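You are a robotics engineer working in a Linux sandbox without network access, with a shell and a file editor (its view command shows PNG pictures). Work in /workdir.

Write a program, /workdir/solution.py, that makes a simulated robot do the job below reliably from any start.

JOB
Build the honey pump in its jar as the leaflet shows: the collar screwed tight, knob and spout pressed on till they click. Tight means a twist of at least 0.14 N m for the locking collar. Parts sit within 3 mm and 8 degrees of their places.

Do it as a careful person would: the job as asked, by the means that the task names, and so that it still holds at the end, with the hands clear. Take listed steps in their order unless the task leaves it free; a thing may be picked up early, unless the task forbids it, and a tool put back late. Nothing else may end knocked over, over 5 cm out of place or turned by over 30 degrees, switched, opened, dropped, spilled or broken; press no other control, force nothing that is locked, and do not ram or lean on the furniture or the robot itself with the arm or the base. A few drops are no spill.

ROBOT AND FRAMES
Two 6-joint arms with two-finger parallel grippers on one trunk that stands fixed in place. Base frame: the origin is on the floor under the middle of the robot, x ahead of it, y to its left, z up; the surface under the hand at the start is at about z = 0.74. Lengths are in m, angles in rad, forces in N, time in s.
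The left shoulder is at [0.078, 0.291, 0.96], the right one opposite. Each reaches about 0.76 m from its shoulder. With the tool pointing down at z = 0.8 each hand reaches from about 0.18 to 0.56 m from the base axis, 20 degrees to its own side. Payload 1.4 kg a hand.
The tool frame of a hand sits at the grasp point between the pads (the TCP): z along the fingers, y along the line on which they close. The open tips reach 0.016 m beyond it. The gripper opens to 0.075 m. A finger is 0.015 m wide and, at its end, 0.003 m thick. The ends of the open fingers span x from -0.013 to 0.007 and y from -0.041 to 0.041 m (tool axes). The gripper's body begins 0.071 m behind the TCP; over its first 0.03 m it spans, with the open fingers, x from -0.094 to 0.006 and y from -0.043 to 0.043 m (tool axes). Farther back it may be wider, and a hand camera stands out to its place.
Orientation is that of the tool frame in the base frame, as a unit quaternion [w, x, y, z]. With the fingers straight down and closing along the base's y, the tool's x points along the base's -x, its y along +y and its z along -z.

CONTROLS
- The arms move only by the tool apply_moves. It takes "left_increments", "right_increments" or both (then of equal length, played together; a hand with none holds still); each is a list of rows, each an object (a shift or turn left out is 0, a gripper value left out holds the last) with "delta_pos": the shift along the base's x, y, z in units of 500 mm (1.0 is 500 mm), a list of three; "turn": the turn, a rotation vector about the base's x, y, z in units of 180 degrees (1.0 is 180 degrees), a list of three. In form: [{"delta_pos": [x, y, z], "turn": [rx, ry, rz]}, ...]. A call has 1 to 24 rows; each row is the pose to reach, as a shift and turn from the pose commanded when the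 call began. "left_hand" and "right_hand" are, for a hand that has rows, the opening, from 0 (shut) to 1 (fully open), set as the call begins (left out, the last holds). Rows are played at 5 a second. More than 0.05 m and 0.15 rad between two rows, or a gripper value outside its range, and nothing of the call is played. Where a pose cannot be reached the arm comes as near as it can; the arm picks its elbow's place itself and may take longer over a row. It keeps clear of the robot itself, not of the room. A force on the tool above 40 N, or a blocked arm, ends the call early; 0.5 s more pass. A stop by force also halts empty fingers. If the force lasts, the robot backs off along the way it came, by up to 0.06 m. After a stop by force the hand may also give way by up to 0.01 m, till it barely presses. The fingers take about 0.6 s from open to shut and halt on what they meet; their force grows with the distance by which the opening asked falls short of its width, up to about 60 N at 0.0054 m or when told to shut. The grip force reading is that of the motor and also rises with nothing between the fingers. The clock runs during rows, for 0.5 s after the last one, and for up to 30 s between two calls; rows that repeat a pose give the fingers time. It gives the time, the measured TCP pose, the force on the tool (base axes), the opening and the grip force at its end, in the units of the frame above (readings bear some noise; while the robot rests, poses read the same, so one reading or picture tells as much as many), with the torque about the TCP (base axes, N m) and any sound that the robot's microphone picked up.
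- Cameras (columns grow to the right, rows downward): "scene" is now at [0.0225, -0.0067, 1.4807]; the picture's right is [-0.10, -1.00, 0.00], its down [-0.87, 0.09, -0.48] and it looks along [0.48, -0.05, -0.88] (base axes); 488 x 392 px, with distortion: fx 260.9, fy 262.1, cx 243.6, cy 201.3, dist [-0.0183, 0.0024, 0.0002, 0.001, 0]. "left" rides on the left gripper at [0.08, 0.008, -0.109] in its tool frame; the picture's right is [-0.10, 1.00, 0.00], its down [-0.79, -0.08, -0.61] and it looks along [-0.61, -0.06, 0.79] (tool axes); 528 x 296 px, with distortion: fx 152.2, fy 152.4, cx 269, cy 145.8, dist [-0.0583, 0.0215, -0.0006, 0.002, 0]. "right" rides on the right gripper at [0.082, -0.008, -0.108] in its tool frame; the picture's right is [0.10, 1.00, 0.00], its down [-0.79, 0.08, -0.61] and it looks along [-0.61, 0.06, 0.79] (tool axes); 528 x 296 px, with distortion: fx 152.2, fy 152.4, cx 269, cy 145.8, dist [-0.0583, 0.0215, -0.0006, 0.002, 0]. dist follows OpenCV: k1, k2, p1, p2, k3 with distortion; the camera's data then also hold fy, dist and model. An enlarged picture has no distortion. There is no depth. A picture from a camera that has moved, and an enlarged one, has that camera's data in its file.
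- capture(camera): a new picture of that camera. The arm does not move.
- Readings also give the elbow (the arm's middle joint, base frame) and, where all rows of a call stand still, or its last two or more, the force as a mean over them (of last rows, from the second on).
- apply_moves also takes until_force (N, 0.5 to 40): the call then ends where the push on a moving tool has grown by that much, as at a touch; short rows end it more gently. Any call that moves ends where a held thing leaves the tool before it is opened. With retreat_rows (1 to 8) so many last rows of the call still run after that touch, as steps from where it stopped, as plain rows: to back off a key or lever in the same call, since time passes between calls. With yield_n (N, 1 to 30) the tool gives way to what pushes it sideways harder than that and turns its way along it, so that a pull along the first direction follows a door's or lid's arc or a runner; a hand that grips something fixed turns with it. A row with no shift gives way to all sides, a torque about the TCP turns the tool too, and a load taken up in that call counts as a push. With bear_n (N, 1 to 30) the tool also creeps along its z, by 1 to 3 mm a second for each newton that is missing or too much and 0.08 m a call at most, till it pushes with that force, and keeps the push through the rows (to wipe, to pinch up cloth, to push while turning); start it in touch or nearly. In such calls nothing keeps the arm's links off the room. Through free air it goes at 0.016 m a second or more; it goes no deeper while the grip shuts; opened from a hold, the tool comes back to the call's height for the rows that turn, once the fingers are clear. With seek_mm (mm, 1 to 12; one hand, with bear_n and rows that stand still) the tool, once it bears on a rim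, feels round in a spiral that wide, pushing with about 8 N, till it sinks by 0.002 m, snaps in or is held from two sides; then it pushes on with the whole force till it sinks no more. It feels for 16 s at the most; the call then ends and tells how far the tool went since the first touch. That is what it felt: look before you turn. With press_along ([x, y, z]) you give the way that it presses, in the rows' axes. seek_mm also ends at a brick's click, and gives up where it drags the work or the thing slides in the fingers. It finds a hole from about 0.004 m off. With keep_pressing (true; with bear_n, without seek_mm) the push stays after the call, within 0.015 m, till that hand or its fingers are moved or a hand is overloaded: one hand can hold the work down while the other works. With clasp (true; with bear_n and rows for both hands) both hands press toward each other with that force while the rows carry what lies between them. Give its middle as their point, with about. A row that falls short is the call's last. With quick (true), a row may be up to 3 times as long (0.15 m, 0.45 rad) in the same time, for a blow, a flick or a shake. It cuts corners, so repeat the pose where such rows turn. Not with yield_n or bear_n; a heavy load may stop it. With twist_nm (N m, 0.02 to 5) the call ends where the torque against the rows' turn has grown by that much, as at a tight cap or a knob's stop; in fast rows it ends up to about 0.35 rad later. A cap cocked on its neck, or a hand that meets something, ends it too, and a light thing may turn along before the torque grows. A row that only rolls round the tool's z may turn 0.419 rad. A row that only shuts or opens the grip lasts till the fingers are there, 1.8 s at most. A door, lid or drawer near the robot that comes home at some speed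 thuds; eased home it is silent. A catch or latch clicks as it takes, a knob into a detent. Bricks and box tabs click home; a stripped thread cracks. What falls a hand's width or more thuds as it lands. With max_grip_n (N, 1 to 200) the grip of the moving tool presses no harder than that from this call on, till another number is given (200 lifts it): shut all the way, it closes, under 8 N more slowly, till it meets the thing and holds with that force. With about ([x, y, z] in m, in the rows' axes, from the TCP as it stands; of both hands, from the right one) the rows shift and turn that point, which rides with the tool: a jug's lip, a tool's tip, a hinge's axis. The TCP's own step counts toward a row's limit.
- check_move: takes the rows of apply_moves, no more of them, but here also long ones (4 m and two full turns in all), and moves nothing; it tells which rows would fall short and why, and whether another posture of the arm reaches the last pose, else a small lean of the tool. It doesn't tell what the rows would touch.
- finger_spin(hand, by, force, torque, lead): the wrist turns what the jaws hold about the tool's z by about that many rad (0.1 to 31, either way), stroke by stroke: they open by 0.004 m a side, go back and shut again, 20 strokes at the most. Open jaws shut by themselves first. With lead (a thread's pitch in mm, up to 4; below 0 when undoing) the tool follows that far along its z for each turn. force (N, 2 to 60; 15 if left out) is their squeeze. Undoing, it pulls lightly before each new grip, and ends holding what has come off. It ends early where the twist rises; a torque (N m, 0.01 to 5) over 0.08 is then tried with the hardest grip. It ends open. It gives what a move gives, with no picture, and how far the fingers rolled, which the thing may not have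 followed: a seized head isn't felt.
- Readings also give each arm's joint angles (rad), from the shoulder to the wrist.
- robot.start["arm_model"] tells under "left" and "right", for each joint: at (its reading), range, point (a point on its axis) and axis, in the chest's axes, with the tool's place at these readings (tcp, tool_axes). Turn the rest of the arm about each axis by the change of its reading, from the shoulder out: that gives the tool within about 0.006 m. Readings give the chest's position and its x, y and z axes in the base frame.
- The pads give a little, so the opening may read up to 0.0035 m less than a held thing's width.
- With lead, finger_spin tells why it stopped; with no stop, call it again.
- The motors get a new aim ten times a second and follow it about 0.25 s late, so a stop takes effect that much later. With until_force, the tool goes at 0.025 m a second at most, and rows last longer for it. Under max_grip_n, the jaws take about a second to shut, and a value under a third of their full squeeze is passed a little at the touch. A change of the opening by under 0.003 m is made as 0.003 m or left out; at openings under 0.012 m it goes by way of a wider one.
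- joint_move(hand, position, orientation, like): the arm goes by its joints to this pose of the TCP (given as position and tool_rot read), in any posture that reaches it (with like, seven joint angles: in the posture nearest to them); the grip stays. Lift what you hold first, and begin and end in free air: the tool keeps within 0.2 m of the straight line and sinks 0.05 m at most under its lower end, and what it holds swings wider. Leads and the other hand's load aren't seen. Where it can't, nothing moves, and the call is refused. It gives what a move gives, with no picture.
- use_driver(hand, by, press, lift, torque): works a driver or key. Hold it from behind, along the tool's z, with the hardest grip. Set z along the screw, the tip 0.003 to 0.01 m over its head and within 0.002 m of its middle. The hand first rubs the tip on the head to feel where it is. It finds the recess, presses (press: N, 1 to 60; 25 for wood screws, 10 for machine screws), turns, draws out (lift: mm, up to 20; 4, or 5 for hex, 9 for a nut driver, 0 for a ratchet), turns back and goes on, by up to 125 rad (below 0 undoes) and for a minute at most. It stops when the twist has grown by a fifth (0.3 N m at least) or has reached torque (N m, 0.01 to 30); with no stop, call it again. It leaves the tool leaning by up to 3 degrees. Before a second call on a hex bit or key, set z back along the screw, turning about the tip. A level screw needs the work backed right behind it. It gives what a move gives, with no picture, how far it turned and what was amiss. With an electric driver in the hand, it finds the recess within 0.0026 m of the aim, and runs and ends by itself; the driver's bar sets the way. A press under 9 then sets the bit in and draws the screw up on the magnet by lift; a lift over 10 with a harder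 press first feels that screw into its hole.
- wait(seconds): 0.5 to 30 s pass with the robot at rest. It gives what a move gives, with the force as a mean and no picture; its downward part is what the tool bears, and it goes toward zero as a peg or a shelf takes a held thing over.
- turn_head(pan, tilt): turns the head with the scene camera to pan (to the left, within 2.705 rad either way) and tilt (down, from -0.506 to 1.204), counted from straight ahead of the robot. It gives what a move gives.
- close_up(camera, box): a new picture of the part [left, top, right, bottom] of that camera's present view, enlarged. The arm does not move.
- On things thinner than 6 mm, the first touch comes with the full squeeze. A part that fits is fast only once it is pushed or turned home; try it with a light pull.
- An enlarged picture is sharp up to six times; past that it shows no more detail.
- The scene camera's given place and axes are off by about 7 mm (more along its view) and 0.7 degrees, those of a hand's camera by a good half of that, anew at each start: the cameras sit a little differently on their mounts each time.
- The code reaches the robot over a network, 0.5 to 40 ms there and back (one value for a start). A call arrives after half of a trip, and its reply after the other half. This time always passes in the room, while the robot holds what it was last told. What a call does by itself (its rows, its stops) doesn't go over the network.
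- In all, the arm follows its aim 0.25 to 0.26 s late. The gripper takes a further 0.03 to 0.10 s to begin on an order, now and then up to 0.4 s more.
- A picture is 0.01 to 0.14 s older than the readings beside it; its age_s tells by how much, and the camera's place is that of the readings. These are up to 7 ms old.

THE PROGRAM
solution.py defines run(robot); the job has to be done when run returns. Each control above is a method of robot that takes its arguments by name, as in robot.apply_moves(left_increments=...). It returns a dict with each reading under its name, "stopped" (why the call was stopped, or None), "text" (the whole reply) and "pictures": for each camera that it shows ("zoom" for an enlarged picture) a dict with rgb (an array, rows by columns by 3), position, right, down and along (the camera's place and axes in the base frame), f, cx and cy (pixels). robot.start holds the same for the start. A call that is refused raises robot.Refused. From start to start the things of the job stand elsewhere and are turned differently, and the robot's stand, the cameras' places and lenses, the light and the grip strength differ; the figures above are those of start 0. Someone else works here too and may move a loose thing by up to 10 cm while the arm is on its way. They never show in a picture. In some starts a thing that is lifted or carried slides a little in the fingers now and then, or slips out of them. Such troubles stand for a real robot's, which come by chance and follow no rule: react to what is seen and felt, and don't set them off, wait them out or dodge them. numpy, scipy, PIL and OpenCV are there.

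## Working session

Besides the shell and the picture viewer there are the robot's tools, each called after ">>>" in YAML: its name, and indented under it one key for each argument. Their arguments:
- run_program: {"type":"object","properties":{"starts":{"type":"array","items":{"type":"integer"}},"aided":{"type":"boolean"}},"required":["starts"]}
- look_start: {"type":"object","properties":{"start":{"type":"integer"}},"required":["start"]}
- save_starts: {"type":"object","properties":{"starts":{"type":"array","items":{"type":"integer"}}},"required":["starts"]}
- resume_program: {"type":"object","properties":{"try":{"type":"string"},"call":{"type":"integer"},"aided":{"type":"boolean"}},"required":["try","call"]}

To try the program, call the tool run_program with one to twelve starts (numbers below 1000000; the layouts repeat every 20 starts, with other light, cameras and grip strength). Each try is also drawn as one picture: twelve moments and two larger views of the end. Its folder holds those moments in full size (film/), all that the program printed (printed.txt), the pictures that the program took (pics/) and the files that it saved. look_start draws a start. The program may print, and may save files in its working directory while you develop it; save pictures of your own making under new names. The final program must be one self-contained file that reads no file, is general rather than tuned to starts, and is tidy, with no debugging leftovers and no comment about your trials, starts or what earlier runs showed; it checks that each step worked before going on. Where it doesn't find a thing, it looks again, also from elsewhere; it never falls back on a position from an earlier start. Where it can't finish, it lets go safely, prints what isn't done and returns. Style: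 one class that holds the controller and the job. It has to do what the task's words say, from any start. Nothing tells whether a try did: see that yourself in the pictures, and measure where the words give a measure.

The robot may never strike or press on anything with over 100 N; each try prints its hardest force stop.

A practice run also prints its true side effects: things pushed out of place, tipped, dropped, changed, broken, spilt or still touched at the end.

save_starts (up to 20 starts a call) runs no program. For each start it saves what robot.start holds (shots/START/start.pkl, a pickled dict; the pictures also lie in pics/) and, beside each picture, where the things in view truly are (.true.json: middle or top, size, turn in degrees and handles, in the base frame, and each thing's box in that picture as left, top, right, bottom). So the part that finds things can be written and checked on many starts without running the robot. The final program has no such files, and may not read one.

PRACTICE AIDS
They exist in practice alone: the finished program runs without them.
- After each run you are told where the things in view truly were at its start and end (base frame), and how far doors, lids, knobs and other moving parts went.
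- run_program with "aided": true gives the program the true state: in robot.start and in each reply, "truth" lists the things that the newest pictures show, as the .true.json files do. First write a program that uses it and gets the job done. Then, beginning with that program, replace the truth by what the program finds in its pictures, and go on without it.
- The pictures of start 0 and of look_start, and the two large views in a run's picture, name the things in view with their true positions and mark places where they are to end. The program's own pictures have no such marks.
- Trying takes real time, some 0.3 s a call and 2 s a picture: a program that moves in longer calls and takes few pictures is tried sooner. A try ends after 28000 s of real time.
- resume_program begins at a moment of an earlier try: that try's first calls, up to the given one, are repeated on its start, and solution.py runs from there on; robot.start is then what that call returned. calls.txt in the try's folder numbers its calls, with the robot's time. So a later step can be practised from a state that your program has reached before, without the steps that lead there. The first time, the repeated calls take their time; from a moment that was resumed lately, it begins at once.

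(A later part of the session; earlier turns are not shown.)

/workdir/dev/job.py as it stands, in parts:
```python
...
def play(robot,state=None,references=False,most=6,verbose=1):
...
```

```bash
cd /workdir; cat src/k_handle.py src/l_job.py
```

```text
    # ---- handling

    def pick(self, part):
        """Takes hold of a part; gives the arm that has it."""
        arm, grip, width = self.plan_pick(part)
        planned = placed(part.chain) @ grip
        part.tried.append(planned[:3, 2])
        self.set_fingers(arm, width + SPARE)
        self.travel(arm, planned @ pose(-APPROACH * Z))
        if not self.confirm(arm, part) or length(twist(planned, placed(part.chain) @ grip) * REACH) > 8 * MM:
            raise RuntimeError(f"the {part.name} was not where it had been")
        tool = placed(part.chain) @ grip
        self.close_in(arm, tool)
        self.grasp(arm, width, part.force)
        slip = twist(tool, arm.tool.pose) * (1, 0, 1, 0, 1, 0)
        held = node(inverse(twisted(grip, slip)), 2 * MM, 3 * DEG)
        arm.part, part.width, part.chain, part.views, part.guesses = part, arm.width, (arm.tool, held), [], []
        return arm

    def close_in(self, arm, tool):
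        """Brings the open fingers along their length to a grip."""
        for back, within in (0.6 * APPROACH, 2.5 * MM), (0, 1.2 * MM):
            self.glide(arm, tool @ pose(-back * Z))
            self.line_up(arm, tool @ pose(-back * Z), tool[:3, 2], within)

    def grasp(self, arm, width, force):
        """Shuts the fingers gently, and then firmly if they have met something of this width."""
        self.set_fingers(arm, 0, 8)
        if abs(arm.width - width) > 3.5 * MM:
            self.back_off(arm, width + SPARE)
            raise RuntimeError("the fingers missed the part")
        self.set_fingers(arm, 0, force)

    def lift(self, arm):
        """Raises the held part straight up, clear of what it stood on."""
        held, top = self.held_pose(arm), self.gate_pose(arm.part.seat.gates[0])[2, 3] + HOVER
        self.glide(arm, pose((top - held[2, 3] if on_pump(held) else LIFT) * Z) @ true_links(arm, arm.wanted)[6])

    def back_off(self, arm, opening):
        """Opens the fingers and draws the hand back along them."""
        self.set_fingers(arm, opening)
        self.glide(arm, arm.tool.pose @ pose(-APPROACH * Z))

    def let_go(self, arm):
        part, arm.part = arm.part, None
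        part.chain = node(arm.tool.pose @ part.chain[1].pose, 3 * MM, 5 * DEG),
        self.back_off(arm, arm.width + RELEASE + 1 * MM)

    def held_pose(self, arm):
        return arm.tool.pose @ arm.part.chain[1].pose

    def measure(self, arm, around, radius, helpers=(), hosts=()):
        """Places the held part in the hand, and what it is to go on, by all cameras that can see them."""
        part, held = arm.part, arm.part.chain[1]
        hands = [arm, *helpers]
        views = [view for hand in hands for view in self.look(hand, around, radius)]
        views.append(self.snap(self.scene, around, radius))
        zooms = views[1::2] + views[-1:]
        pivots = [0] if "ball" in part.name else steps(-24, 24, 2)
        slips = twist_grid(steps(-12, 12, 1.5), [0], steps(-12, 12, 1.5), [0], pivots, [0])
        pad = pose(8 * MM * Z)
        slips, doubt = pad @ twisted(np.eye(4), slips) @ inverse(pad), length(slips / np.repeat([8 * MM, 16 * DEG], 3))
        motions = arm.tool.pose @ slips @ inverse(arm.tool.pose)
        scores = sum(try_motions(view, motions, max(1.0, 0.7 * MM * view.size[1] / 2 / radius), [part.name])
                     for view in zooms)
        held.pose = held.prior = slips[(scores - 0.04 * doubt).argmax()] @ held.pose
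        nodes = [held, self.scene.chain[0], *[hand.tool for hand in helpers]]
        nodes += [host.chain[0] for host in hosts if host.chain]
        names = [part.name, *LANDMARKS, *[host.name for host in hosts]]
        fit(views, nodes, np.array([1.5, 1, 0.6, 0.3, 0]) * MM, names)
        for link in nodes[2 + len(helpers):]:
            link.prior = link.pose
        return zooms

    def attend(self, arm, point, descent):
        """Sends the free hand to watch a point from across the line of sight of this arm, which is to descend."""
        helper, own = self.other(arm), unit(point - placed(arm.chain)[:3, 3])
        lowered = [thing(item.name, item.shape, node(pose(-descent * Z)), *item.chain, margin=5 * MM)
                   for item in arm.things]

        def worth(sights):
            return np.abs(np.cross(sights[:, :3, 2], own)[:, 2]) + 0.3 * sights[:, 2, 2]
        return [helper] * self.go_to_watch(helper, point, (0.24, 0.28, 0.33, 0.4), worth, lowered)

    def tool_over(self, arm, gate, turn, height):
        """The tool's pose with the held part so high over a gate."""
        return pose(height * Z) @ self.gate_pose(gate) @ turn @ inverse(arm.part.chain[1].pose)

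    def offset(self, arm, gate, turn):
        """How far the held part is from entering a gate."""
        mouth = carry(placed(gate.host.chain), gate.point)
        return carry(arm.tool.pose @ inverse(self.tool_over(arm, gate, turn, 0)), mouth) - mouth

    def align(self, arm, gate, turn, helpers):
        """Brings the held part to just over a gate."""
        part = arm.part
        for allowed in np.array([1.2, 1.2, 1.6, 2]) * gate.within:
            mouth = carry(placed(gate.host.chain), gate.point)
            middle = (mouth + carry(self.held_pose(arm), part.shape.middle)) / 2
            self.measure(arm, middle, 0.8 * part.shape.reach + 25 * MM, helpers, [gate.host])
            miss, tool = self.offset(arm, gate, turn), self.tool_over(arm, gate, turn, 5 * MM)
            if length(miss[:2]) < allowed and miss[2] < 9 * MM:
                return
            if miss[2] > 12 * MM:
                self.glide(arm, tool)
            point = carry(inverse(self.tool_over(arm, gate, turn, 0)), carry(placed(gate.host.chain), gate.point))
            self.line_up(arm, tool, -Z, gate.within, point)
            if gate.within > 1.2 * MM:
                return

    def seek(self, arm, force=5):
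        """Feels round on a rim till the held part sinks in."""
        self.send(arm, [arm.aim] * 2, bear_n=force, seek_mm=4, press_along=[0, 0, -1])

    def put(self, arm, turn, depth):
        """Lowers the held part through the gates of its seat, watched by the other hand."""
        gates = arm.part.seat.gates
        self.travel(arm, self.tool_over(arm, gates[0], turn, HOVER))
        descent = self.held_pose(arm)[2, 3] - self.gate_pose(gates[-1])[2, 3] + depth
        helpers = self.attend(arm, carry(placed(gates[-1].host.chain), gates[-1].point).clip((-1, -1, 0.1)), descent)
        for gate in gates:
            for _ in range(4):
                self.align(arm, gate, turn, helpers)
                below = min(depth, 9 * MM)
                self.glide(arm, self.tool_over(arm, gate, turn, -below), 0.06)
                if self.offset(arm, gate, turn)[2] > 5.5 * MM - below:
                    self.seek(arm)
                if self.offset(arm, gate, turn)[2] < 5.5 * MM - below:
                    break
                self.glide(arm, self.tool_over(arm, gate, turn, 12 * MM))
            else:
                raise RuntimeError(f"the {arm.part.name} did not go in")
        if depth > below:
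            self.glide(arm, self.tool_over(arm, gate, turn, -depth), 0.15)
        return helpers

    def press(self, arm):
        """Pushes the held part home, harder by steps and then rocking it, till it clicks or the arm can do no more."""
        part, gate = arm.part, arm.part.seat.gates[-1]
        turn = part.symmetries[length(twist(self.gate_pose(gate) @ part.symmetries, self.held_pose(arm))[:, 3:]).argmin()]
        rocks = [spin(axis, 2.5 * DEG) for axis in (Y, -Y, X, -X)]
        for push, rock in [(push, np.eye(4)) for push in range(9, 34, 3)] + [(33, rock) for rock in rocks]:
            arm.push = push
            while np.abs(yielding(arm, arm.wanted)).max() > MOST_YIELD:
                arm.push -= 1
            if self.clicked or not self.glide(arm, self.tool_over(arm, gate, rock @ turn, -part.seat.depths[0])):
                break
        arm.push = 0.0
        self.glide(arm, self.tool_over(arm, gate, turn, part.seat.height - self.gate_pose(gate)[2, 3]))

    # ---- the job

    def set_seats(self):
        """For each part: the gates that it passes, how deep it may be let go, and the height at which it rests."""
        kit, jar = self.kit, Record(name="jar", chain=())

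        def gate(host, point, height, within):
            return Record(host=host, point=np.multiply(point, MM), height=height * MM, within=within * MM)

        def seat(height, depths, *gates, clicks=False, shades=None, play=((0.8, 0.8, 3), 2.5)):
            return Record(height=height * MM, depths=np.multiply(depths, MM), gates=gates, clicks=clicks, shades=shades,
                          play=(np.multiply(play[0], MM), np.multiply(play[1], DEG)))
        barrel, outlet, rod = (kit.body, (*BARREL, 112)), (kit.body, (*OUTLET, 103.7)), (kit.plunger, (0, 0, 85))
        kit.body.seat = seat(4.3, [16], gate(jar, (0, 0, JAR_TOP), 0, 6), gate(jar, (0, 0, 18), 0, 1.5),
                             play=((0.6, 0.6, 0.05), (0.05, 0.05, 1)))
        kit.first_ball.seat = seat(20, [-4, -8], gate(*barrel, -8, 2.5), shades=(3, 13.8))
        kit.second_ball.seat = seat(20, [-4, -8], gate(*outlet, -8, 2), shades=(3, 10.7))
        kit.spring.seat = seat(28, [30, 22, 15], gate(*barrel, 0, 0.6), shades=(10.6, 13.8))
        kit.plunger.seat = seat(83, [35, 25], gate(*barrel, 0, 0.4))
        kit.lid.seat = seat(90.3, [26, 20, 14], gate(kit.body, (0, 0, 165), 0, 5), gate(kit.body, (0, 0, 112), 0, 0.6))
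        kit.collar.seat = seat(100.2, [14, 10], gate(*rod, 23, 1), gate(*barrel, 0, 0.6))
        kit.ring.seat = seat(120.4, [25, 18, 12], gate(*rod, 0, 0.8))
        kit.knob.seat = seat(158, [11], gate(*rod, 0, 0.6), clicks=True)
        kit.spout.seat = seat(108.4, [17], gate(*outlet, -16, 0.8), clicks=True)

    def holding(self, arm):
        """The grip as it now is."""
        return Record(tools=inverse(arm.part.chain[1].pose)[None], widths=np.array([arm.width]))

    def holder(self, part):
        return next((arm for arm in self.arms if arm.part is part), None)

    def set_down(self, arm, spots, costs=0.0, limit=np.inf):
        """Sets the held part down at the best of some spots, if that costs less than a limit."""
        part = arm.part
        frames = spots[:, None] @ part.symmetries
        costs = self.hold_costs(arm, frames, self.holding(arm), self.standing(part))[..., 0].T + costs
        if costs.min(initial=np.inf) >= limit:
            return False
        tool = frames[np.unravel_index(costs.T.argmin(), costs.T.shape)] @ inverse(part.chain[1].pose)
        self.travel(arm, pose(LIFT * Z) @ tool)
        self.glide(arm, pose(8 * MM * Z) @ tool)
        self.glide(arm, pose(-1 * MM * Z) @ tool, 0.06)
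        self.let_go(arm)
        return True

    def bring(self, part):
        """Gets a part into a hand that can put it on its seat; gives the arm, the part's turn and its depth."""
        for _ in range(5):
            if not self.holder(part):
                self.locate(part)
                self.lift(self.pick(part))
                part.tried.pop()
            arm = self.holder(part)
            self.measure(arm, carry(self.held_pose(arm), part.shape.middle), part.shape.reach + 25 * MM)
            costs = self.seat_costs(arm, part, self.holding(arm))[..., 0]
            if costs.min() > 20 and self.set_down(arm, *self.detours(part, self.direct_costs(part))[:2], costs.min()):
                continue
            if np.isfinite(costs.min()):
                depth, turn = np.unravel_index(costs.argmin(), costs.shape)
                return arm, part.symmetries[turn], part.seat.depths[depth]
        raise RuntimeError(f"no grip was found with which the {part.name} goes in")

    def peer(self, part):
        """Looks down a tube for a part: the metal that it shades is as bright as the tube's rim while it is bare."""
        gate, rest = part.seat.gates[0], self.rest_pose(part)
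        mouth, (inner, outer) = carry(placed(gate.host.chain), gate.point), part.seat.shades
        for arm in self.view_closely(mouth, (0.17, 0.2, 0.24), lambda sights: -40 * sights[:, 2, 2],
                                     squints=steps(-40, 40, 20) * DEG):
            view = self.look(arm, mouth, 30 * MM)[1]
            shaded = carry(rest, hoop(inner, 0) * MM)
            shaded = shaded[~hidden(placed(view.chain)[:3, 3], shaded, view.things, start=50 * MM)]
            self.shown = view, shaded, mouth + hoop(outer, 0) * MM
            if len(shaded):
                return colours(view, shaded).mean() < 0.32 * colours(view, self.shown[2]).mean()
        return False

    def seated(self, part, hands=()):
        """Whether the cameras show a part on its seat; one that is yet to click may stand a little proud."""
        rest = self.rest_pose(part)
        if part.seat.shades:
            part.chain = ()
            return self.peer(part)
        hands = hands or self.view_closely(carry(rest, part.shape.middle).clip((-1, -1, 0.1)), (0.2, 0.25, 0.3),
                                           lambda sights: -np.abs(sights[:, 2, 2] + 0.6))
        if not self.watch(part, rest, hands):
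            return False
        proud = 2 * (part.seat.clicks and not self.clicked)
        off = twist(rest, placed(part.chain)) / np.r_[np.array([3, 3, 3 + proud]) * MM, np.array([6, 6, 5]) * DEG]
        return np.abs(off[:5 if part.round else 6]).max() < 1

    def leave(self, arm, helpers=()):
        """Leaves the held part on its seat, pressed if it clicks, and sees that it is there."""
        part = arm.part
        if part.seat.clicks:
            self.press(arm)
        self.let_go(arm)
        if not self.seated(part, [arm, *helpers]):
            raise RuntimeError(f"the {part.name} is not home")

    def install(self, part):
        """Puts a part on its seat; if it doesn't click by the grip that brought it, it is gripped anew."""
        elsewhere = not part.offered or self.holder(part) or (part.chain and not on_pump(placed(part.chain)))
        if elsewhere or not self.seated(part):
            arm, turn, depth = self.bring(part)
            self.clicked, part.offered = False, True
            self.leave(arm, self.put(arm, turn, depth))
        if part.seat.clicks and not self.clicked:
            self.leave(self.pick(part))
            if not self.clicked:
                raise RuntimeError(f"the {part.name} has not clicked")
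        part.done = True

    def twist_test(self, arm, stroke):
        """The twist that the collar stands in a short turn, beyond what that turn takes with open fingers."""
        twists = []
        for opening in COLLAR_WIDTH + RELEASE, 0:
            self.drive(arm, stroke[:1])
            self.set_fingers(arm, opening, 25)
            self.drive(arm, stroke[1:2], 0.2)
            twists.append(self.reply[arm.name + "_ft_torque"][2])
        self.set_fingers(arm, COLLAR_WIDTH + RELEASE)
        return twists[1] - twists[0]

    def turn_collar(self, arm, stroke):
        """One stroke and the way back with open fingers; tells whether the collar went along to its end."""
        self.grasp(arm, COLLAR_WIDTH, 22)
        arm.push = 4.0
        free = self.drive(arm, stroke[::2], 0.9, twist_nm=0.3)
        arm.push = 0.0
        self.set_fingers(arm, COLLAR_WIDTH + RELEASE)
        reached = length(stroke - arm.angles).argmin()
        self.drive(arm, [*stroke[reached:0:-2], stroke[0]])
        return free

    def tighten(self, collar):
        """Screws the collar down till it is tight."""
        arm, grips = self.plan_strokes()
        self.set_fingers(arm, COLLAR_WIDTH + RELEASE)
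        home = pose(np.r_[self.rest_pose(collar)[:2, 3], COLLAR_HOME])
        self.travel(arm, home @ grips[0] @ pose(-APPROACH * Z))
        self.look(arm, home[:3, 3], 50 * MM)
        self.close_in(arm, home @ grips[0])
        stroke = np.array([motor_angles(arm, home @ grip) for grip in grips])
        for _ in range(400 // len(stroke)):
            if not self.turn_collar(arm, stroke) and self.twist_test(arm, stroke) > TIGHT:
                break
        else:
            raise RuntimeError("the collar does not come tight")
        self.back_off(arm, COLLAR_WIDTH + RELEASE)
        collar.seat.height = COLLAR_HOME
        if not self.seated(collar):
            raise RuntimeError("the collar is tight, but not down on the lid")

    def stand_down(self):
        """Clears the hands from the work; what they hold is set down on the board."""
        for arm in self.arms:
            arm.push = 0.0
            with contextlib.suppress(*self.troubles):
                if arm.part:
                    self.lift(arm)
                    self.set_down(arm, self.free_spots(arm.part))
                elif self.gaps(arm, arm.angles[None], self.standing())[0] < 10 * MM:
                    self.back_off(arm, arm.width + RELEASE)
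        for arm in self.arms:
            with contextlib.suppress(*self.troubles):
                self.park(arm)

    def persist(self, step, *arguments):
        """Tries a step till it works; tells whether it did."""
        for _ in range(ATTEMPTS):
            try:
                step(*arguments)
                return True
            except self.troubles as trouble:
                print(f"Trouble: {trouble}.")
                self.stand_down()
        return False

    def build(self):
        tasks = [("find the kit", self.find_kit), ("find the parts", self.find_parts)]
        for part in self.parts:
            tasks.append((f"fit the {part.name}", self.install, part))
            if part is self.kit.collar:
                tasks.append(("tighten the collar", self.tighten, part))
        while tasks and self.persist(*tasks[0][1:]):
            tasks.pop(0)
        self.stand_down()
        print("Not done: " + ", ".join(task[0] for task in tasks) if tasks else "The pump is built.")


def run(robot):
    HoneyPump(robot).build()
```

```bash
cd /workdir; cat dev/job.py; cat dev/ed.py; cat lg
```

```text
"""dev harness: logs the methods, saves overlays and states"""
import sys; sys.path.insert(0,'/workdir/dev')
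from kit import *
import kit
SHOTS=[]; LOG=[None]
def truth_err(J,part):
    T=truth_of(J.layout); n=part.name.split()[-1]
    if n not in T or n=='ball' or 'jar' not in T or not part.chain: return ''
    o=np.array(T['jar']['centre'])*(1,1,0)+(0,0,.754); F=placed(part.chain)
    tilt=angle_between(F[:3,2],Z)/DEG; tt=T[n].get('tilt',0)
    if n in('ring','spring'): tilt=min(tilt,180-tilt); tt=min(tt,180-tt)
    return '%.1f/%.0f'%(length(carry(F,part.shape.middle)+o-T[n]['centre'])/MM,tilt-tt)
def layout_of(): return int(os.getcwd().split('start')[-1].split('_')[0])%20
class Slim(pickle.Pickler):
    def persistent_id(s,o): return 'T' if isinstance(o,np.ndarray) and o.dtype==np.float32 and o.ndim==3 and o.shape[2]==3 and o.shape[0]>200 else None
class Fat(pickle.Unpickler):
    def persistent_load(s,pid): return None
def load(path):
    J,n=Fat(open('/workdir/runs/'+path+'.pkl','rb')).load(); T={}
    for p in J.parts:
        for v in p.views:
            if v.tensor is None:
                if id(v.rgb) not in T: T[id(v.rgb)]=make_view(dict(rgb=v.rgb,f=1,cx=0,cy=0,position=Z,right=X,down=Y,along=Z)).tensor
                v.tensor=T[id(v.rgb)]
    return J,n
def save_state(J,name):
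    r,t=J.robot,J.troubles; J.robot=J.troubles=J.shown=None
    with open(name+'.pkl','wb') as f: Slim(f).dump((J,r.n))
    J.robot,J.troubles=r,t; P(f'== state {name} at call {r.n}')
def desc(t): return 'tilt %.0f head %.0f'%(angle_between(t[:3,2],-Z)/DEG,np.arctan2(t[1,2],t[0,2])/DEG)
def P(*a): print(*a,flush=True,file=LOG[0] or sys.stdout)
def where(part):
    if not part.chain: return 'nowhere'
    F=placed(part.chain); return f"{(F[:3,3]/MM).round(1)} {(rotvec(F[:3,:3])/DEG).round(1) if not part.round else (F[:3,2]).round(2)}"
class Job(HoneyPump):
    verbose=1
    def tag(s): return f'[{s.robot.n}]'
    def shot(s,views,text,names=None):
        for k,v in enumerate(views):
            im=draw(v,1,rad=.55,text=f'{s.robot.n} {text}' if not k else '',names=names)
            views[k]=v; SHOTS.append(cv2.resize(im,(round(im.shape[1]*296/im.shape[0]),296)))
        os.makedirs('s',exist_ok=True); cv2.imwrite(f's/{s.robot.n:04d}.jpg',np.hstack(SHOTS),[1,90]); SHOTS.clear()
    def take(s,reply):
        super().take(reply)
        extra=[l[:170] for l in reply['text'].split('\n') if not l.startswith(('time_s','left_','right_','chest','head pan','left joints','right joints','stops so far'))]
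        if extra: P(s.tag(),'!!',extra,[a.angles.round(2) for a in s.arms] if 'reach' in reply['text'] else '')
    def persist(s,step,*a):
        name=step.__name__+('_'+a[0].name.replace(' ','_') if a else ''); s.finished=getattr(s,'finished',[])
        if name in s.finished: return True
        def logged(*a):
            try: step(*a)
            except Exception as e:
                tb=traceback.extract_tb(e.__traceback__)
                P(s.tag(),'TROUBLE',name,repr(e)[:200],' < '.join(f.name for f in tb[::-1] if f.filename.endswith('core.py')))
                if not isinstance(e,RuntimeError): P(traceback.format_exc())
                s.trouble_count=getattr(s,'trouble_count',0)+1
                if s.trouble_count>s.most_troubles: raise KeyError('too many troubles')
                raise
        ok=super().persist(logged,*a)
        P(s.tag(),'DONE' if ok else 'FAILED',name,'t=%.0f'%s.robot.now)
        if ok:
            s.finished.append(name)
            if name!='find_kit': save_state(s,name.replace('install_',''))
        return ok
    def survey(s,gaze,views):
        V=super().survey(gaze,views)
        P(s.tag(),'survey',' | '.join(f'{p.name[:4]} {p.score:.2f} {truth_err(s,p)}' for p in s.parts if not p.done and len(p.chain)<2))
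        mont([draw(v,1,rad=.6) for v in V[-8:]],f'survey{s.robot.n}.png',4,1); return V
    def confirm(s,arm,part,afresh=False):
        was=placed(part.chain); r=super().confirm(arm,part,afresh)
        if on_pump(was): return r
        P(s.tag(),'confirm',part.name,arm.name,'%.2f'%part.score,truth_err(s,part),mm(twist(was,placed(part.chain))) if r else 'GONE')
        s.shot(showing(part.views[-1:],part,*(part.chain or (node(was),))),f'{part.name} {part.score:.2f}'); return r
    def plan_pick(s,part):
        t=time.process_time(); arm,g,w=r=super().plan_pick(part); P(s.tag(),'plan',part.name,arm.name,np.round(s.cost,2),'w %.1f'%(w/MM),desc(placed(part.chain)@g),'at',where(part),'%.0fs'%(time.process_time()-t)); return r
    def set_down(s,arm,*a):
        part=arm.part; r=super().set_down(arm,*a); P(s.tag(),'set_down',r,where(part),a[2:]); return r
    def put(s,arm,turn,depth):
        P(s.tag(),'put',arm.part.name,arm.name,desc(s.tool_over(arm,arm.part.seat.gates[0],turn,0)),depth/MM,'cost %.1f'%s.seat_costs(arm,arm.part,s.holding(arm)).min())
        h=super().put(arm,turn,depth); P(s.tag(),'  in, offset',(s.offset(arm,arm.part.seat.gates[-1],turn)/MM).round(1),'helpers',len(h)); return h
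    def line_up(s,arm,tool,direction,within,point=(0,0,0)):
        e=lambda: ((carry(arm.tool.pose,point)-carry(tool,point))/MM).round(1)
        n=s.robot.n; m0=e()
        try: super().line_up(arm,tool,direction,within,point)
        finally:
            if s.verbose and s.robot.n>n: P(s.tag(),'  line_up',s.robot.n-n,m0,'->',e())
    def watch(s,part,frame,hands):
        r=super().watch(part,frame,hands); V=s.shown
        P(s.tag(),'watch',part.name,'%.2f'%part.score,where(part),np.round([agreement([v],part.name)[0] for v in V],2)); s.shot(V,'watch '+part.name); return r
    def peer(s,part):
        s.shown=None; r=super().peer(part)
        if s.shown:
            v,a,b=s.shown; B=colours(v,b).mean(1); A=colours(v,a).mean(1) if len(a) else np.zeros(1)
            P(s.tag(),'peer',part.name,r,'n',len(a),'spot %.0f rim %.0f/%.0f ratio %.2f'%(A.mean(),B.mean(),np.median(B),A.mean()/B.mean()),'eye',(placed(v.chain)[:3,3]/MM).round())
            s.shot([v],'peer '+part.name,names=['x']); pickle.dump((slim(v),a,b),open(f'peer{s.robot.n}_{part.name[:2]}_{int(part.offered)}.pk','wb'))
        else: P(s.tag(),'peer',part.name,'NO POSTURE')
        return r
    def install(s,part):
        if part.seat.shades and not part.offered and s.references: s.peer(part)
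        super().install(part)
    def twist_test(s,arm,stroke):
        t=super().twist_test(arm,stroke); P(s.tag(),'twist_test %.2f'%t); return t
    def turn_collar(s,arm,stroke):
        v,s.verbose=s.verbose,0
        try: r=super().turn_collar(arm,stroke)
        finally: s.verbose=v
        P(s.tag(),'  stroke',arm.name,len(stroke),r); return r
    def glide(s,arm,tool,*a,**k):
        r=super().glide(arm,tool,*a,**k)
        if s.verbose>1 or not r or arm.push: P(s.tag(),'  glide',arm.push,((arm.tool.pose-tool)[:3,3]/MM).round(1),'F',s.reply[arm.name+'_wrist_force'],s.reply[arm.name+'_ft_torque'])
        return r
    def grasp(s,arm,width,force):
        try: super().grasp(arm,width,force)
        finally:
            if s.verbose: P(s.tag(),'  grasp %.1f -> %.1f  %.0fN'%(width/MM,arm.width/MM,s.reply[arm.name+'_grasp_force']))
    def measure(s,arm,around,radius,helpers=(),hosts=()):
        held=arm.part.chain[1]; was=held.pose; F0=s.held_pose(arm); H=[placed(h.chain) for h in hosts]; V=super().measure(arm,around,radius,helpers,hosts)
        d=held.pose@inverse(was); F=s.held_pose(arm)
        P(s.tag(),'measure',arm.part.name,'slip',mm(twist(np.eye(4),d)),'at',(F[:3,3]/MM).round(1),(F[:2,2]/DEG).round(1),'agree',np.round([agreement([v],arm.part.name)[0] for v in V],2),*[f'host {where(h)}' for h in hosts if h.chain])
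        s.shot(V,'measure '+arm.part.name); return V
def resume(robot,path):
    spy=Spy(robot); J,spy.n=load(path); J.robot=spy; J.troubles=RuntimeError,ValueError,robot.Refused
    refresh(J); J.reply=robot.start; return spy,J
def refresh(J):
    for p,q in zip(J.parts,kit_parts()):
        for k,v in vars(q).items():
            if k not in('chain','views','done','guesses','offered','tried') or not hasattr(p,k): setattr(p,k,v)
    J.set_seats(); J.trouble_count=0
def offline(path):
    J,n=load(path); J.robot=Record(n=n); refresh(J); return J
def near(J,arm,q,w=None,within=.06):
    f=true_links(arm,q); w=arm.width if w is None else w
    for it in J.standing():
        it=Record(**{**vars(it),'margin':0})
        r=[min(clearance(f[6]@pose(s*w/2*Y),FINGER_BEADS[s],[it],.1) for s in(-1,1)),clearance(f[6],PALM_BEADS,[it],.1)]+[clearance(f[k],b,[it],.1) for k,b in LIMB_BEADS.items()]
        if min(r)<within: print('   ',it.name,(np.array(r)/MM).round())
def play(robot,state=None,references=False,most=6,verbose=1):
    t0=time.time(); LOG[0]=open('log.txt','w')
    if state: spy,J=resume(robot,state)
    else: spy=Spy(robot); J=Job(spy); J.layout=layout_of()
    J.references,J.most_troubles,J.verbose=references,most,verbose
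    try: J.build()
    except Exception as e: P(traceback.format_exc()); print('CRASH',repr(e))
    print('real %.0f cpu %.0f'%(time.time()-t0,time.process_time()))
def sub(f,a,b,n=1):
    p='/workdir/src/'+f+'.py'; s=open(p).read(); assert s.count(a)>=1,(f,a); assert n==0 or s.count(a)==1,('many',f,a); open(p,'w').write(s.replace(a,b))
def cut(f,a,b,new):
    p='/workdir/src/'+f+'.py'; s=open(p).read(); i=s.index(a); j=s.index(b,i) if b else len(s); open(p,'w').write(s[:i]+new+s[j:])
#!/bin/bash
# lg RUN from to : log lines between two calls
awk -v a=$2 -v b=$3 '/^\[[0-9]+\]/{n=substr($1,2,length($1)-2)+0} n>=a&&n<=b' runs/$1/log.txt | grep -v "stops so far: [0-9]*'\] $\|== state\|^  \|^$" | sed 's/  */ /g; s/\[ /[/g; s/ \]/]/g' | cut -c1-${4:-190}
```

```bash
cd /workdir
cat > solution.py <<'E'
import sys; sys.path.insert(0,'/workdir/dev')
from job import *
def run(robot): play(robot,most=5)
E
cp solution.py dev/wrapper.py; cat dev/kit.py; cat src/b_shapes.py src/c_parts.py
```

```text
"""dev helpers: drawing, logging, truth"""
import sys,time,pickle,os,json,glob,traceback
sys.path.insert(0,'/workdir'); sys.path.insert(0,'/workdir/dev')
import core
from core import *
from mont import mont
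np.set_printoptions(precision=4,suppress=True,linewidth=170)
def draw(view,scale=2,names=None,rad=0.7,text=''):
    im=cv2.resize(view.rgb[:,:,::-1],None,fx=scale,fy=scale,interpolation=cv2.INTER_CUBIC)
    for it in view.things:
        if not len(it.shape.edges) or (names and it.name not in names): continue
        _,px,n=outline(view,it,view.things)
        for p in (px+0.5)*scale-0.5: cv2.circle(im,(int(p[0]*16),int(p[1]*16)),int(16*rad),(255,0,255) if it.name in LANDMARKS else (0,255,255) if 'finger' in it.name else (0,255,0),-1,cv2.LINE_AA,4)
    if text: cv2.putText(im,text,(3,16),0,.55,(0,0,0),3); cv2.putText(im,text,(3,16),0,.55,(0,255,255),1)
    return im
def mm(t): return np.r_[t[...,:3]*1000,t[...,3:]/DEG].round(1)
class Spy:
    """counts and times the robot's calls"""
    def __init__(s,robot): s.r=robot; s.start=robot.start; s.Refused=robot.Refused; s.n=0; s.t={}; s.truth={}; s.tape=[robot.start]
    def __getattr__(s,name):
        f=getattr(s.r,name)
        def call(**kw):
            t=time.time(); r=f(**kw); s.n+=1; e=s.t.setdefault(name,[0,0]); e[0]+=1; e[1]=round(e[1]+time.time()-t,1)
            for k in r.get('truth') or []: s.truth[k['name'].split()[-1]]=k
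            pass
            s.now=r.get('time_s',0)
            return r
        return call
def truth_of(layout):
    f=f'/tmp/truth{layout}.pkl'
    if not os.path.exists(f):
        T={}
        for g in glob.glob('/workdir/shots/*/pics/*.true.json'):
            if int(g.split('/')[3])%20==layout:
                for t in json.load(open(g))['things']: T.setdefault(t['name'].split()[-1],t)
        pickle.dump(T,open(f,'wb'))
    return pickle.load(open(f,'rb'))
def slim(v): return Record(**{k:x for k,x in v.__dict__.items() if k not in('tensor','distances','camera')},cam=v.camera.name)

class Replay:
    def __init__(s,run):
        s.tape=pickle.load(open(f'/workdir/runs/{run}/tape.pkl','rb')); s.start=s.tape[0]; s.k=0; s.Refused=KeyError
    def __getattr__(s,name):
        def call(**kw):
            s.k+=1; n,_,r=s.tape[s.k]; assert n==name,(s.k,n,name); return r
        return call
def revive(v):
    """recompute the tensor of a slimmed view"""
    w=make_view(dict(rgb=v.rgb,f=v.focal[0],fy=v.focal[1],cx=v.centre[0]+.5,cy=v.centre[1]+.5,position=v.told[:3,3],right=v.told[:3,0],down=v.told[:3,1],along=v.told[:3,2]))
    v.tensor=w.tensor; v.camera=Record(name=v.cam); return v
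def crops(V,point,radius=.06,size=230,names=None,most=6):
    """enlarged crops around a world point from the views that show it"""
    out=[]
    for v in V:
        p=carry(inverse(placed(v.chain)),point); c=project(v,p); r=v.focal[0]*radius/max(p[2],.01)
        if p[2]<=0 or (c<0).any() or (c>v.size).any(): continue
        s=size/2/r; im=cv2.warpAffine(v.rgb[:,:,::-1],np.array([[s,0,size/2-s*c[0]],[0,s,size/2-s*c[1]]]),(size,size),flags=cv2.INTER_CUBIC)
        for it in v.things:
            if len(it.shape.edges) and (it.name in names if names else True):
                for q in (outline(v,it,v.things)[1]-c)*s+size/2:
                    if (abs(q)<2000).all(): cv2.circle(im,(int(q[0]*16),int(q[1]*16)),9,(255,0,255) if it.name in LANDMARKS else (0,255,255) if 'finger' in it.name else (0,255,0),-1,cv2.LINE_AA,4)
        out.append((-r,im))
    out=[im for _,im in sorted(out,key=lambda t:t[0])][:most]
    return out+[np.zeros((size,size,3),np.uint8)]*(most-len(out))


# ---------------------------------------------------------------- shapes
# A shape has edges, for finding it in pictures, and convex solids, for what it hides
# and touches. An edge sample is a point, a tangent and the radius that rounds it.
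# The makers below take millimetres.

def edge(points, radius=0.0, step=2.0):
    points = np.asarray(points, float)
    run = np.r_[0, np.cumsum(length(np.diff(points, axis=0)))]
    marks = np.linspace(0, run[-1], 2 * max(2, round(run[-1] / step)) + 1)
    places = np.transpose([np.interp(marks, run, column) for column in points.T])
    middles = places[1::2] * MM
    return np.c_[middles, unit(np.diff(places[::2], axis=0)), np.full(len(middles), radius * MM)]


def hoop(radius, height, centre=(0, 0), count=72):
    turn = np.linspace(0, 2 * np.pi, count + 1)
    return np.c_[centre[0] + radius * np.cos(turn), centre[1] + radius * np.sin(turn),
                 np.full(count + 1, height)]


def circle(radius, height, centre=(0, 0), rounding=0.0):
    return edge(hoop(radius, height, centre), rounding, min(radius / 4, 2.0))


def oblong(half_x, half_y, radius, height):
    signs = (1, 1), (-1, 1), (-1, -1), (1, -1)
    arcs = [hoop(radius, height, np.multiply(sign, (half_x - radius, half_y - radius)), 16)[4 * k:4 * k + 5]
            for k, sign in enumerate(signs)]
    return np.vstack(arcs + [arcs[0][:1]])


def faces(points):
    planes = ConvexHull(np.asarray(points, float) * MM).equations
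    return planes[np.unique(planes.round(5) + 0.0, axis=0, return_index=True)[1]]


def solid(points, *holes):
    corners = np.asarray(points, float) * MM
    middle = (corners.min(0) + corners.max(0)) / 2
    return Record(planes=faces(points), holes=[faces(hole) for hole in holes], middle=middle,
                  reach=length(corners - middle).max(), corners=corners)


def drum(profile, centre=(0, 0)):
    return np.vstack([hoop(radius, height, centre, 16)[1:] for radius, height in profile])


def shape(*pieces, opaque=True):
    edges = [piece for piece in pieces if isinstance(piece, np.ndarray)]
    solids = [piece for piece in pieces if hasattr(piece, "planes")]
    for piece in pieces:
        if hasattr(piece, "solids"):
            edges.append(piece.edges)
            solids += piece.solids
    corners = np.vstack([piece.corners for piece in solids])
    middle = (corners.min(0) + corners.max(0)) / 2
    return Record(edges=np.vstack(edges + [np.zeros((0, 7))]), solids=solids, opaque=opaque, corners=corners,
                  middle=middle, reach=length(corners - middle).max())


def cylinder(radius, low, high, centre=(0, 0), bore=0.0, rims=(0, 1)):
    """An upright cylinder or tube; rims tells which of its two ends show as circles."""
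    mouths = [circle(bore, (low, high)[end], centre) for end in rims if bore]
    holes = [drum([(bore, low - 1), (bore, high + 1)], centre)] if bore else []
    return shape(edge([(*centre, low), (*centre, high)], radius), *mouths,
                 *[circle(radius, (low, high)[end], centre) for end in rims],
                 solid(drum([(radius, low), (radius, high)], centre), *holes))


def box(xs, ys, zs, step=3.0, holes=(), foot=True):
    corners = grid(xs, ys, zs)
    pairs = [(a, b) for a, b in itertools.combinations(corners, 2)
             if np.sum(a != b) == 1 and (foot or max(a[2], b[2]) > zs[0])]
    return shape(*[edge(pair, 0, step) for pair in pairs], solid(corners, *holes))


def pipe(path, radius):
    path = np.asarray(path, float)
    rods = [a + drum([(radius, 0), (radius, length(b - a))]) @ swing(Z, b - a).T for a, b in zip(path, path[1:])]
    return shape(edge(path, radius), *map(solid, rods))


def sphere(radius):
    profile = [(radius * np.cos(turn), radius * np.sin(turn)) for turn in np.linspace(-1.4, 1.4, 6)]
    return shape(*[edge(np.roll(hoop(0.01, 0), k, 1), radius, 0.005) for k in range(3)], solid(drum(profile)))


def beads(points, radius):
    """Small balls (middle and radius) that stand for a moving thing when its way is checked."""
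    return np.c_[points, np.full(len(points), radius)] * MM


# ---------------------------------------------------------------- the kit

BARREL, OUTLET = (0, 20), (0, -26)
BOARD_X, BOARD_Y, BOARD_THICK, TABLE_HEIGHT = (-170, 110), (-270, 270), 14, 0.74
TEES = (-125, 115), (-125, 205)
JAR_FLOOR, JAR_TOP, LID_THICK = 4, 90, 3.6
COLLAR_WIDTH, COLLAR_HOME = 42.3 * MM, 94 * MM

BOARD = box(BOARD_X, BOARD_Y, (-BOARD_THICK, 0), 6, foot=False)
STANDS = shape(
    cylinder(16.7, 0, 13.8, (-50, 205), 12.4), cylinder(6.7, 0, 13.7, (-50, 125)),
    cylinder(13.8, 0, 16.4, (-80, -216), 8.9), box((-134.5, -123), (-223.8, -208.2), (0, 46.8), foot=False),
    *[cylinder(7.3, 0, 7, tee, rims=(0,)) for tee in TEES],
    *[box(xs, ys, (0, 16.3), foot=False) for xs in ((-56, -24), (24, 56)) for ys in ((-82, -76), (76, 82))],
    *[solid(grid(xs, ys, (0, 16))) for xs in ((-56, -49), (49, 56)) for ys in ((-76, -51), (51, 76))])
JAR = shape(
    edge(oblong(46, 72.7, 5, JAR_TOP + 0.2), 0, 3), edge(oblong(48, 75, 6, JAR_TOP - 0.3), 0, 3),
    edge([(-48, y, z) for y, z in ((50, 35.2), (50, 68.4), (-50, 68.4), (-50, 35.2), (50, 35.2))], 0, 3),
    *[edge([(x, y, 18), (x, y, 88)], 6, 3) for x, y in grid((-42, 42), (-69, 69))],
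    solid(np.vstack([oblong(48, 75, 6, z) for z in (0, JAR_TOP)]), np.vstack([oblong(46, 73, 4, z) for z in (4, 99)])))
TABLE = shape(solid(grid((-235, 450), (-900, 330), (-60, -BOARD_THICK))))
LANDMARKS = "board", "stands", "jar"
# Room that the hands leave alone, for what stands beside and behind the board.
KEEP_OUT = shape(solid(np.vstack([oblong(100, 90, 60, -14), oblong(85, 75, 60, 70), oblong(50, 40, 39, 130)])
                       + (-15, -420, 0)),
                 solid(grid((-200, 150), (-900, -530), (-14, 50))),
                 solid([(x, y, z) for x, z in ((185, -14), (400, -14), (270, 265), (320, 265)) for y in (-170, 215)]))


def body_shape():
    return shape(box((-19, 19), (-41, 41), (0, 7.6)), cylinder(15.8, 7.6, 82, BARREL, 11.9, ()),
                 cylinder(19.2, 82, 85.6, BARREL, 11.9), cylinder(15.8, 85.6, 112, BARREL, 11.9, (1,)),
                 circle(15.8, 7.6, BARREL), cylinder(12.25, 7.6, 103.7, OUTLET, 9.1))


def lid_shape():
    holes = (16.9, BARREL), (13.35, OUTLET)
    return shape(box((-48, 48), (-75, 75), (0, LID_THICK), 3, [drum([(r, -1), (r, 5)], at) for r, at in holes]),
                 *[circle(r, z, at) for r, at in holes for z in (0, LID_THICK)],
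                 box((33.5, 43), (-24.4, 24.4), (LID_THICK, 28)))


def spring_shape():
    turns = np.linspace(0, 9.5, 300)
    wire = np.c_[10.05 * np.cos(2 * np.pi * turns), 10.05 * np.sin(2 * np.pi * turns),
                 np.interp(turns, (1.05, 8.45), (1.1, 54.1))]
    return shape(edge(wire, 0.9, 4), solid(drum([(11, 0), (11, 55)])), opaque=False)


def knob_shape():
    dome = [(11.2 + 7.7 * np.cos(turn), 15.2 + 7.7 * np.sin(turn)) for turn in np.linspace(0, 1.57, 4)]
    return shape(edge([(0, 0, 0), (0, 0, 15.2)], 18.9), circle(18.9, 0), circle(5, 0),
                 circle(11.2, 15.2, rounding=7.7), solid(drum([(18.9, 0)] + dome), drum([(5, -1), (5, 12)])))


def spout_shape():
    bend = [(-11.6 * (1 - np.cos(turn)), 0, 24.1 + 11.6 * np.sin(turn)) for turn in np.linspace(0, np.pi / 2, 4)]
    path = np.array([(0, 0, 13.4), *bend, (-65.8, 0, 35.7), (-78.5, 0, 18.3)])
    mouth = hoop(5.3, 0) @ swing(Z, path[-1] - path[-2]).T + path[-1]
    return shape(cylinder(8.35, -14.5, 0, rims=()), circle(7.1, -16), cylinder(12.5, 0, 13.4),
                 pipe(path, 5.3), edge(mouth, 0, 1.5))


SHAPES = {
    "body": body_shape(),
    "ball": sphere(8),
    "spring": spring_shape(),
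    "plunger": shape(cylinder(11.25, 0, 13), cylinder(4.85, 13, 83.4, rims=(1,)), circle(3.7, 85),
                     solid(drum([(4.85, 83.4), (3.7, 85)]))),
    "lid": lid_shape(),
    "collar": shape(cylinder(21.15, 0, 23, bore=16.5, rims=(0,)), cylinder(21.15, 23, 26, bore=5.6, rims=(1,))),
    "ring": cylinder(11.8, 0, 11, bore=5.5),
    "knob": knob_shape(),
    "spout": spout_shape(),
}
```

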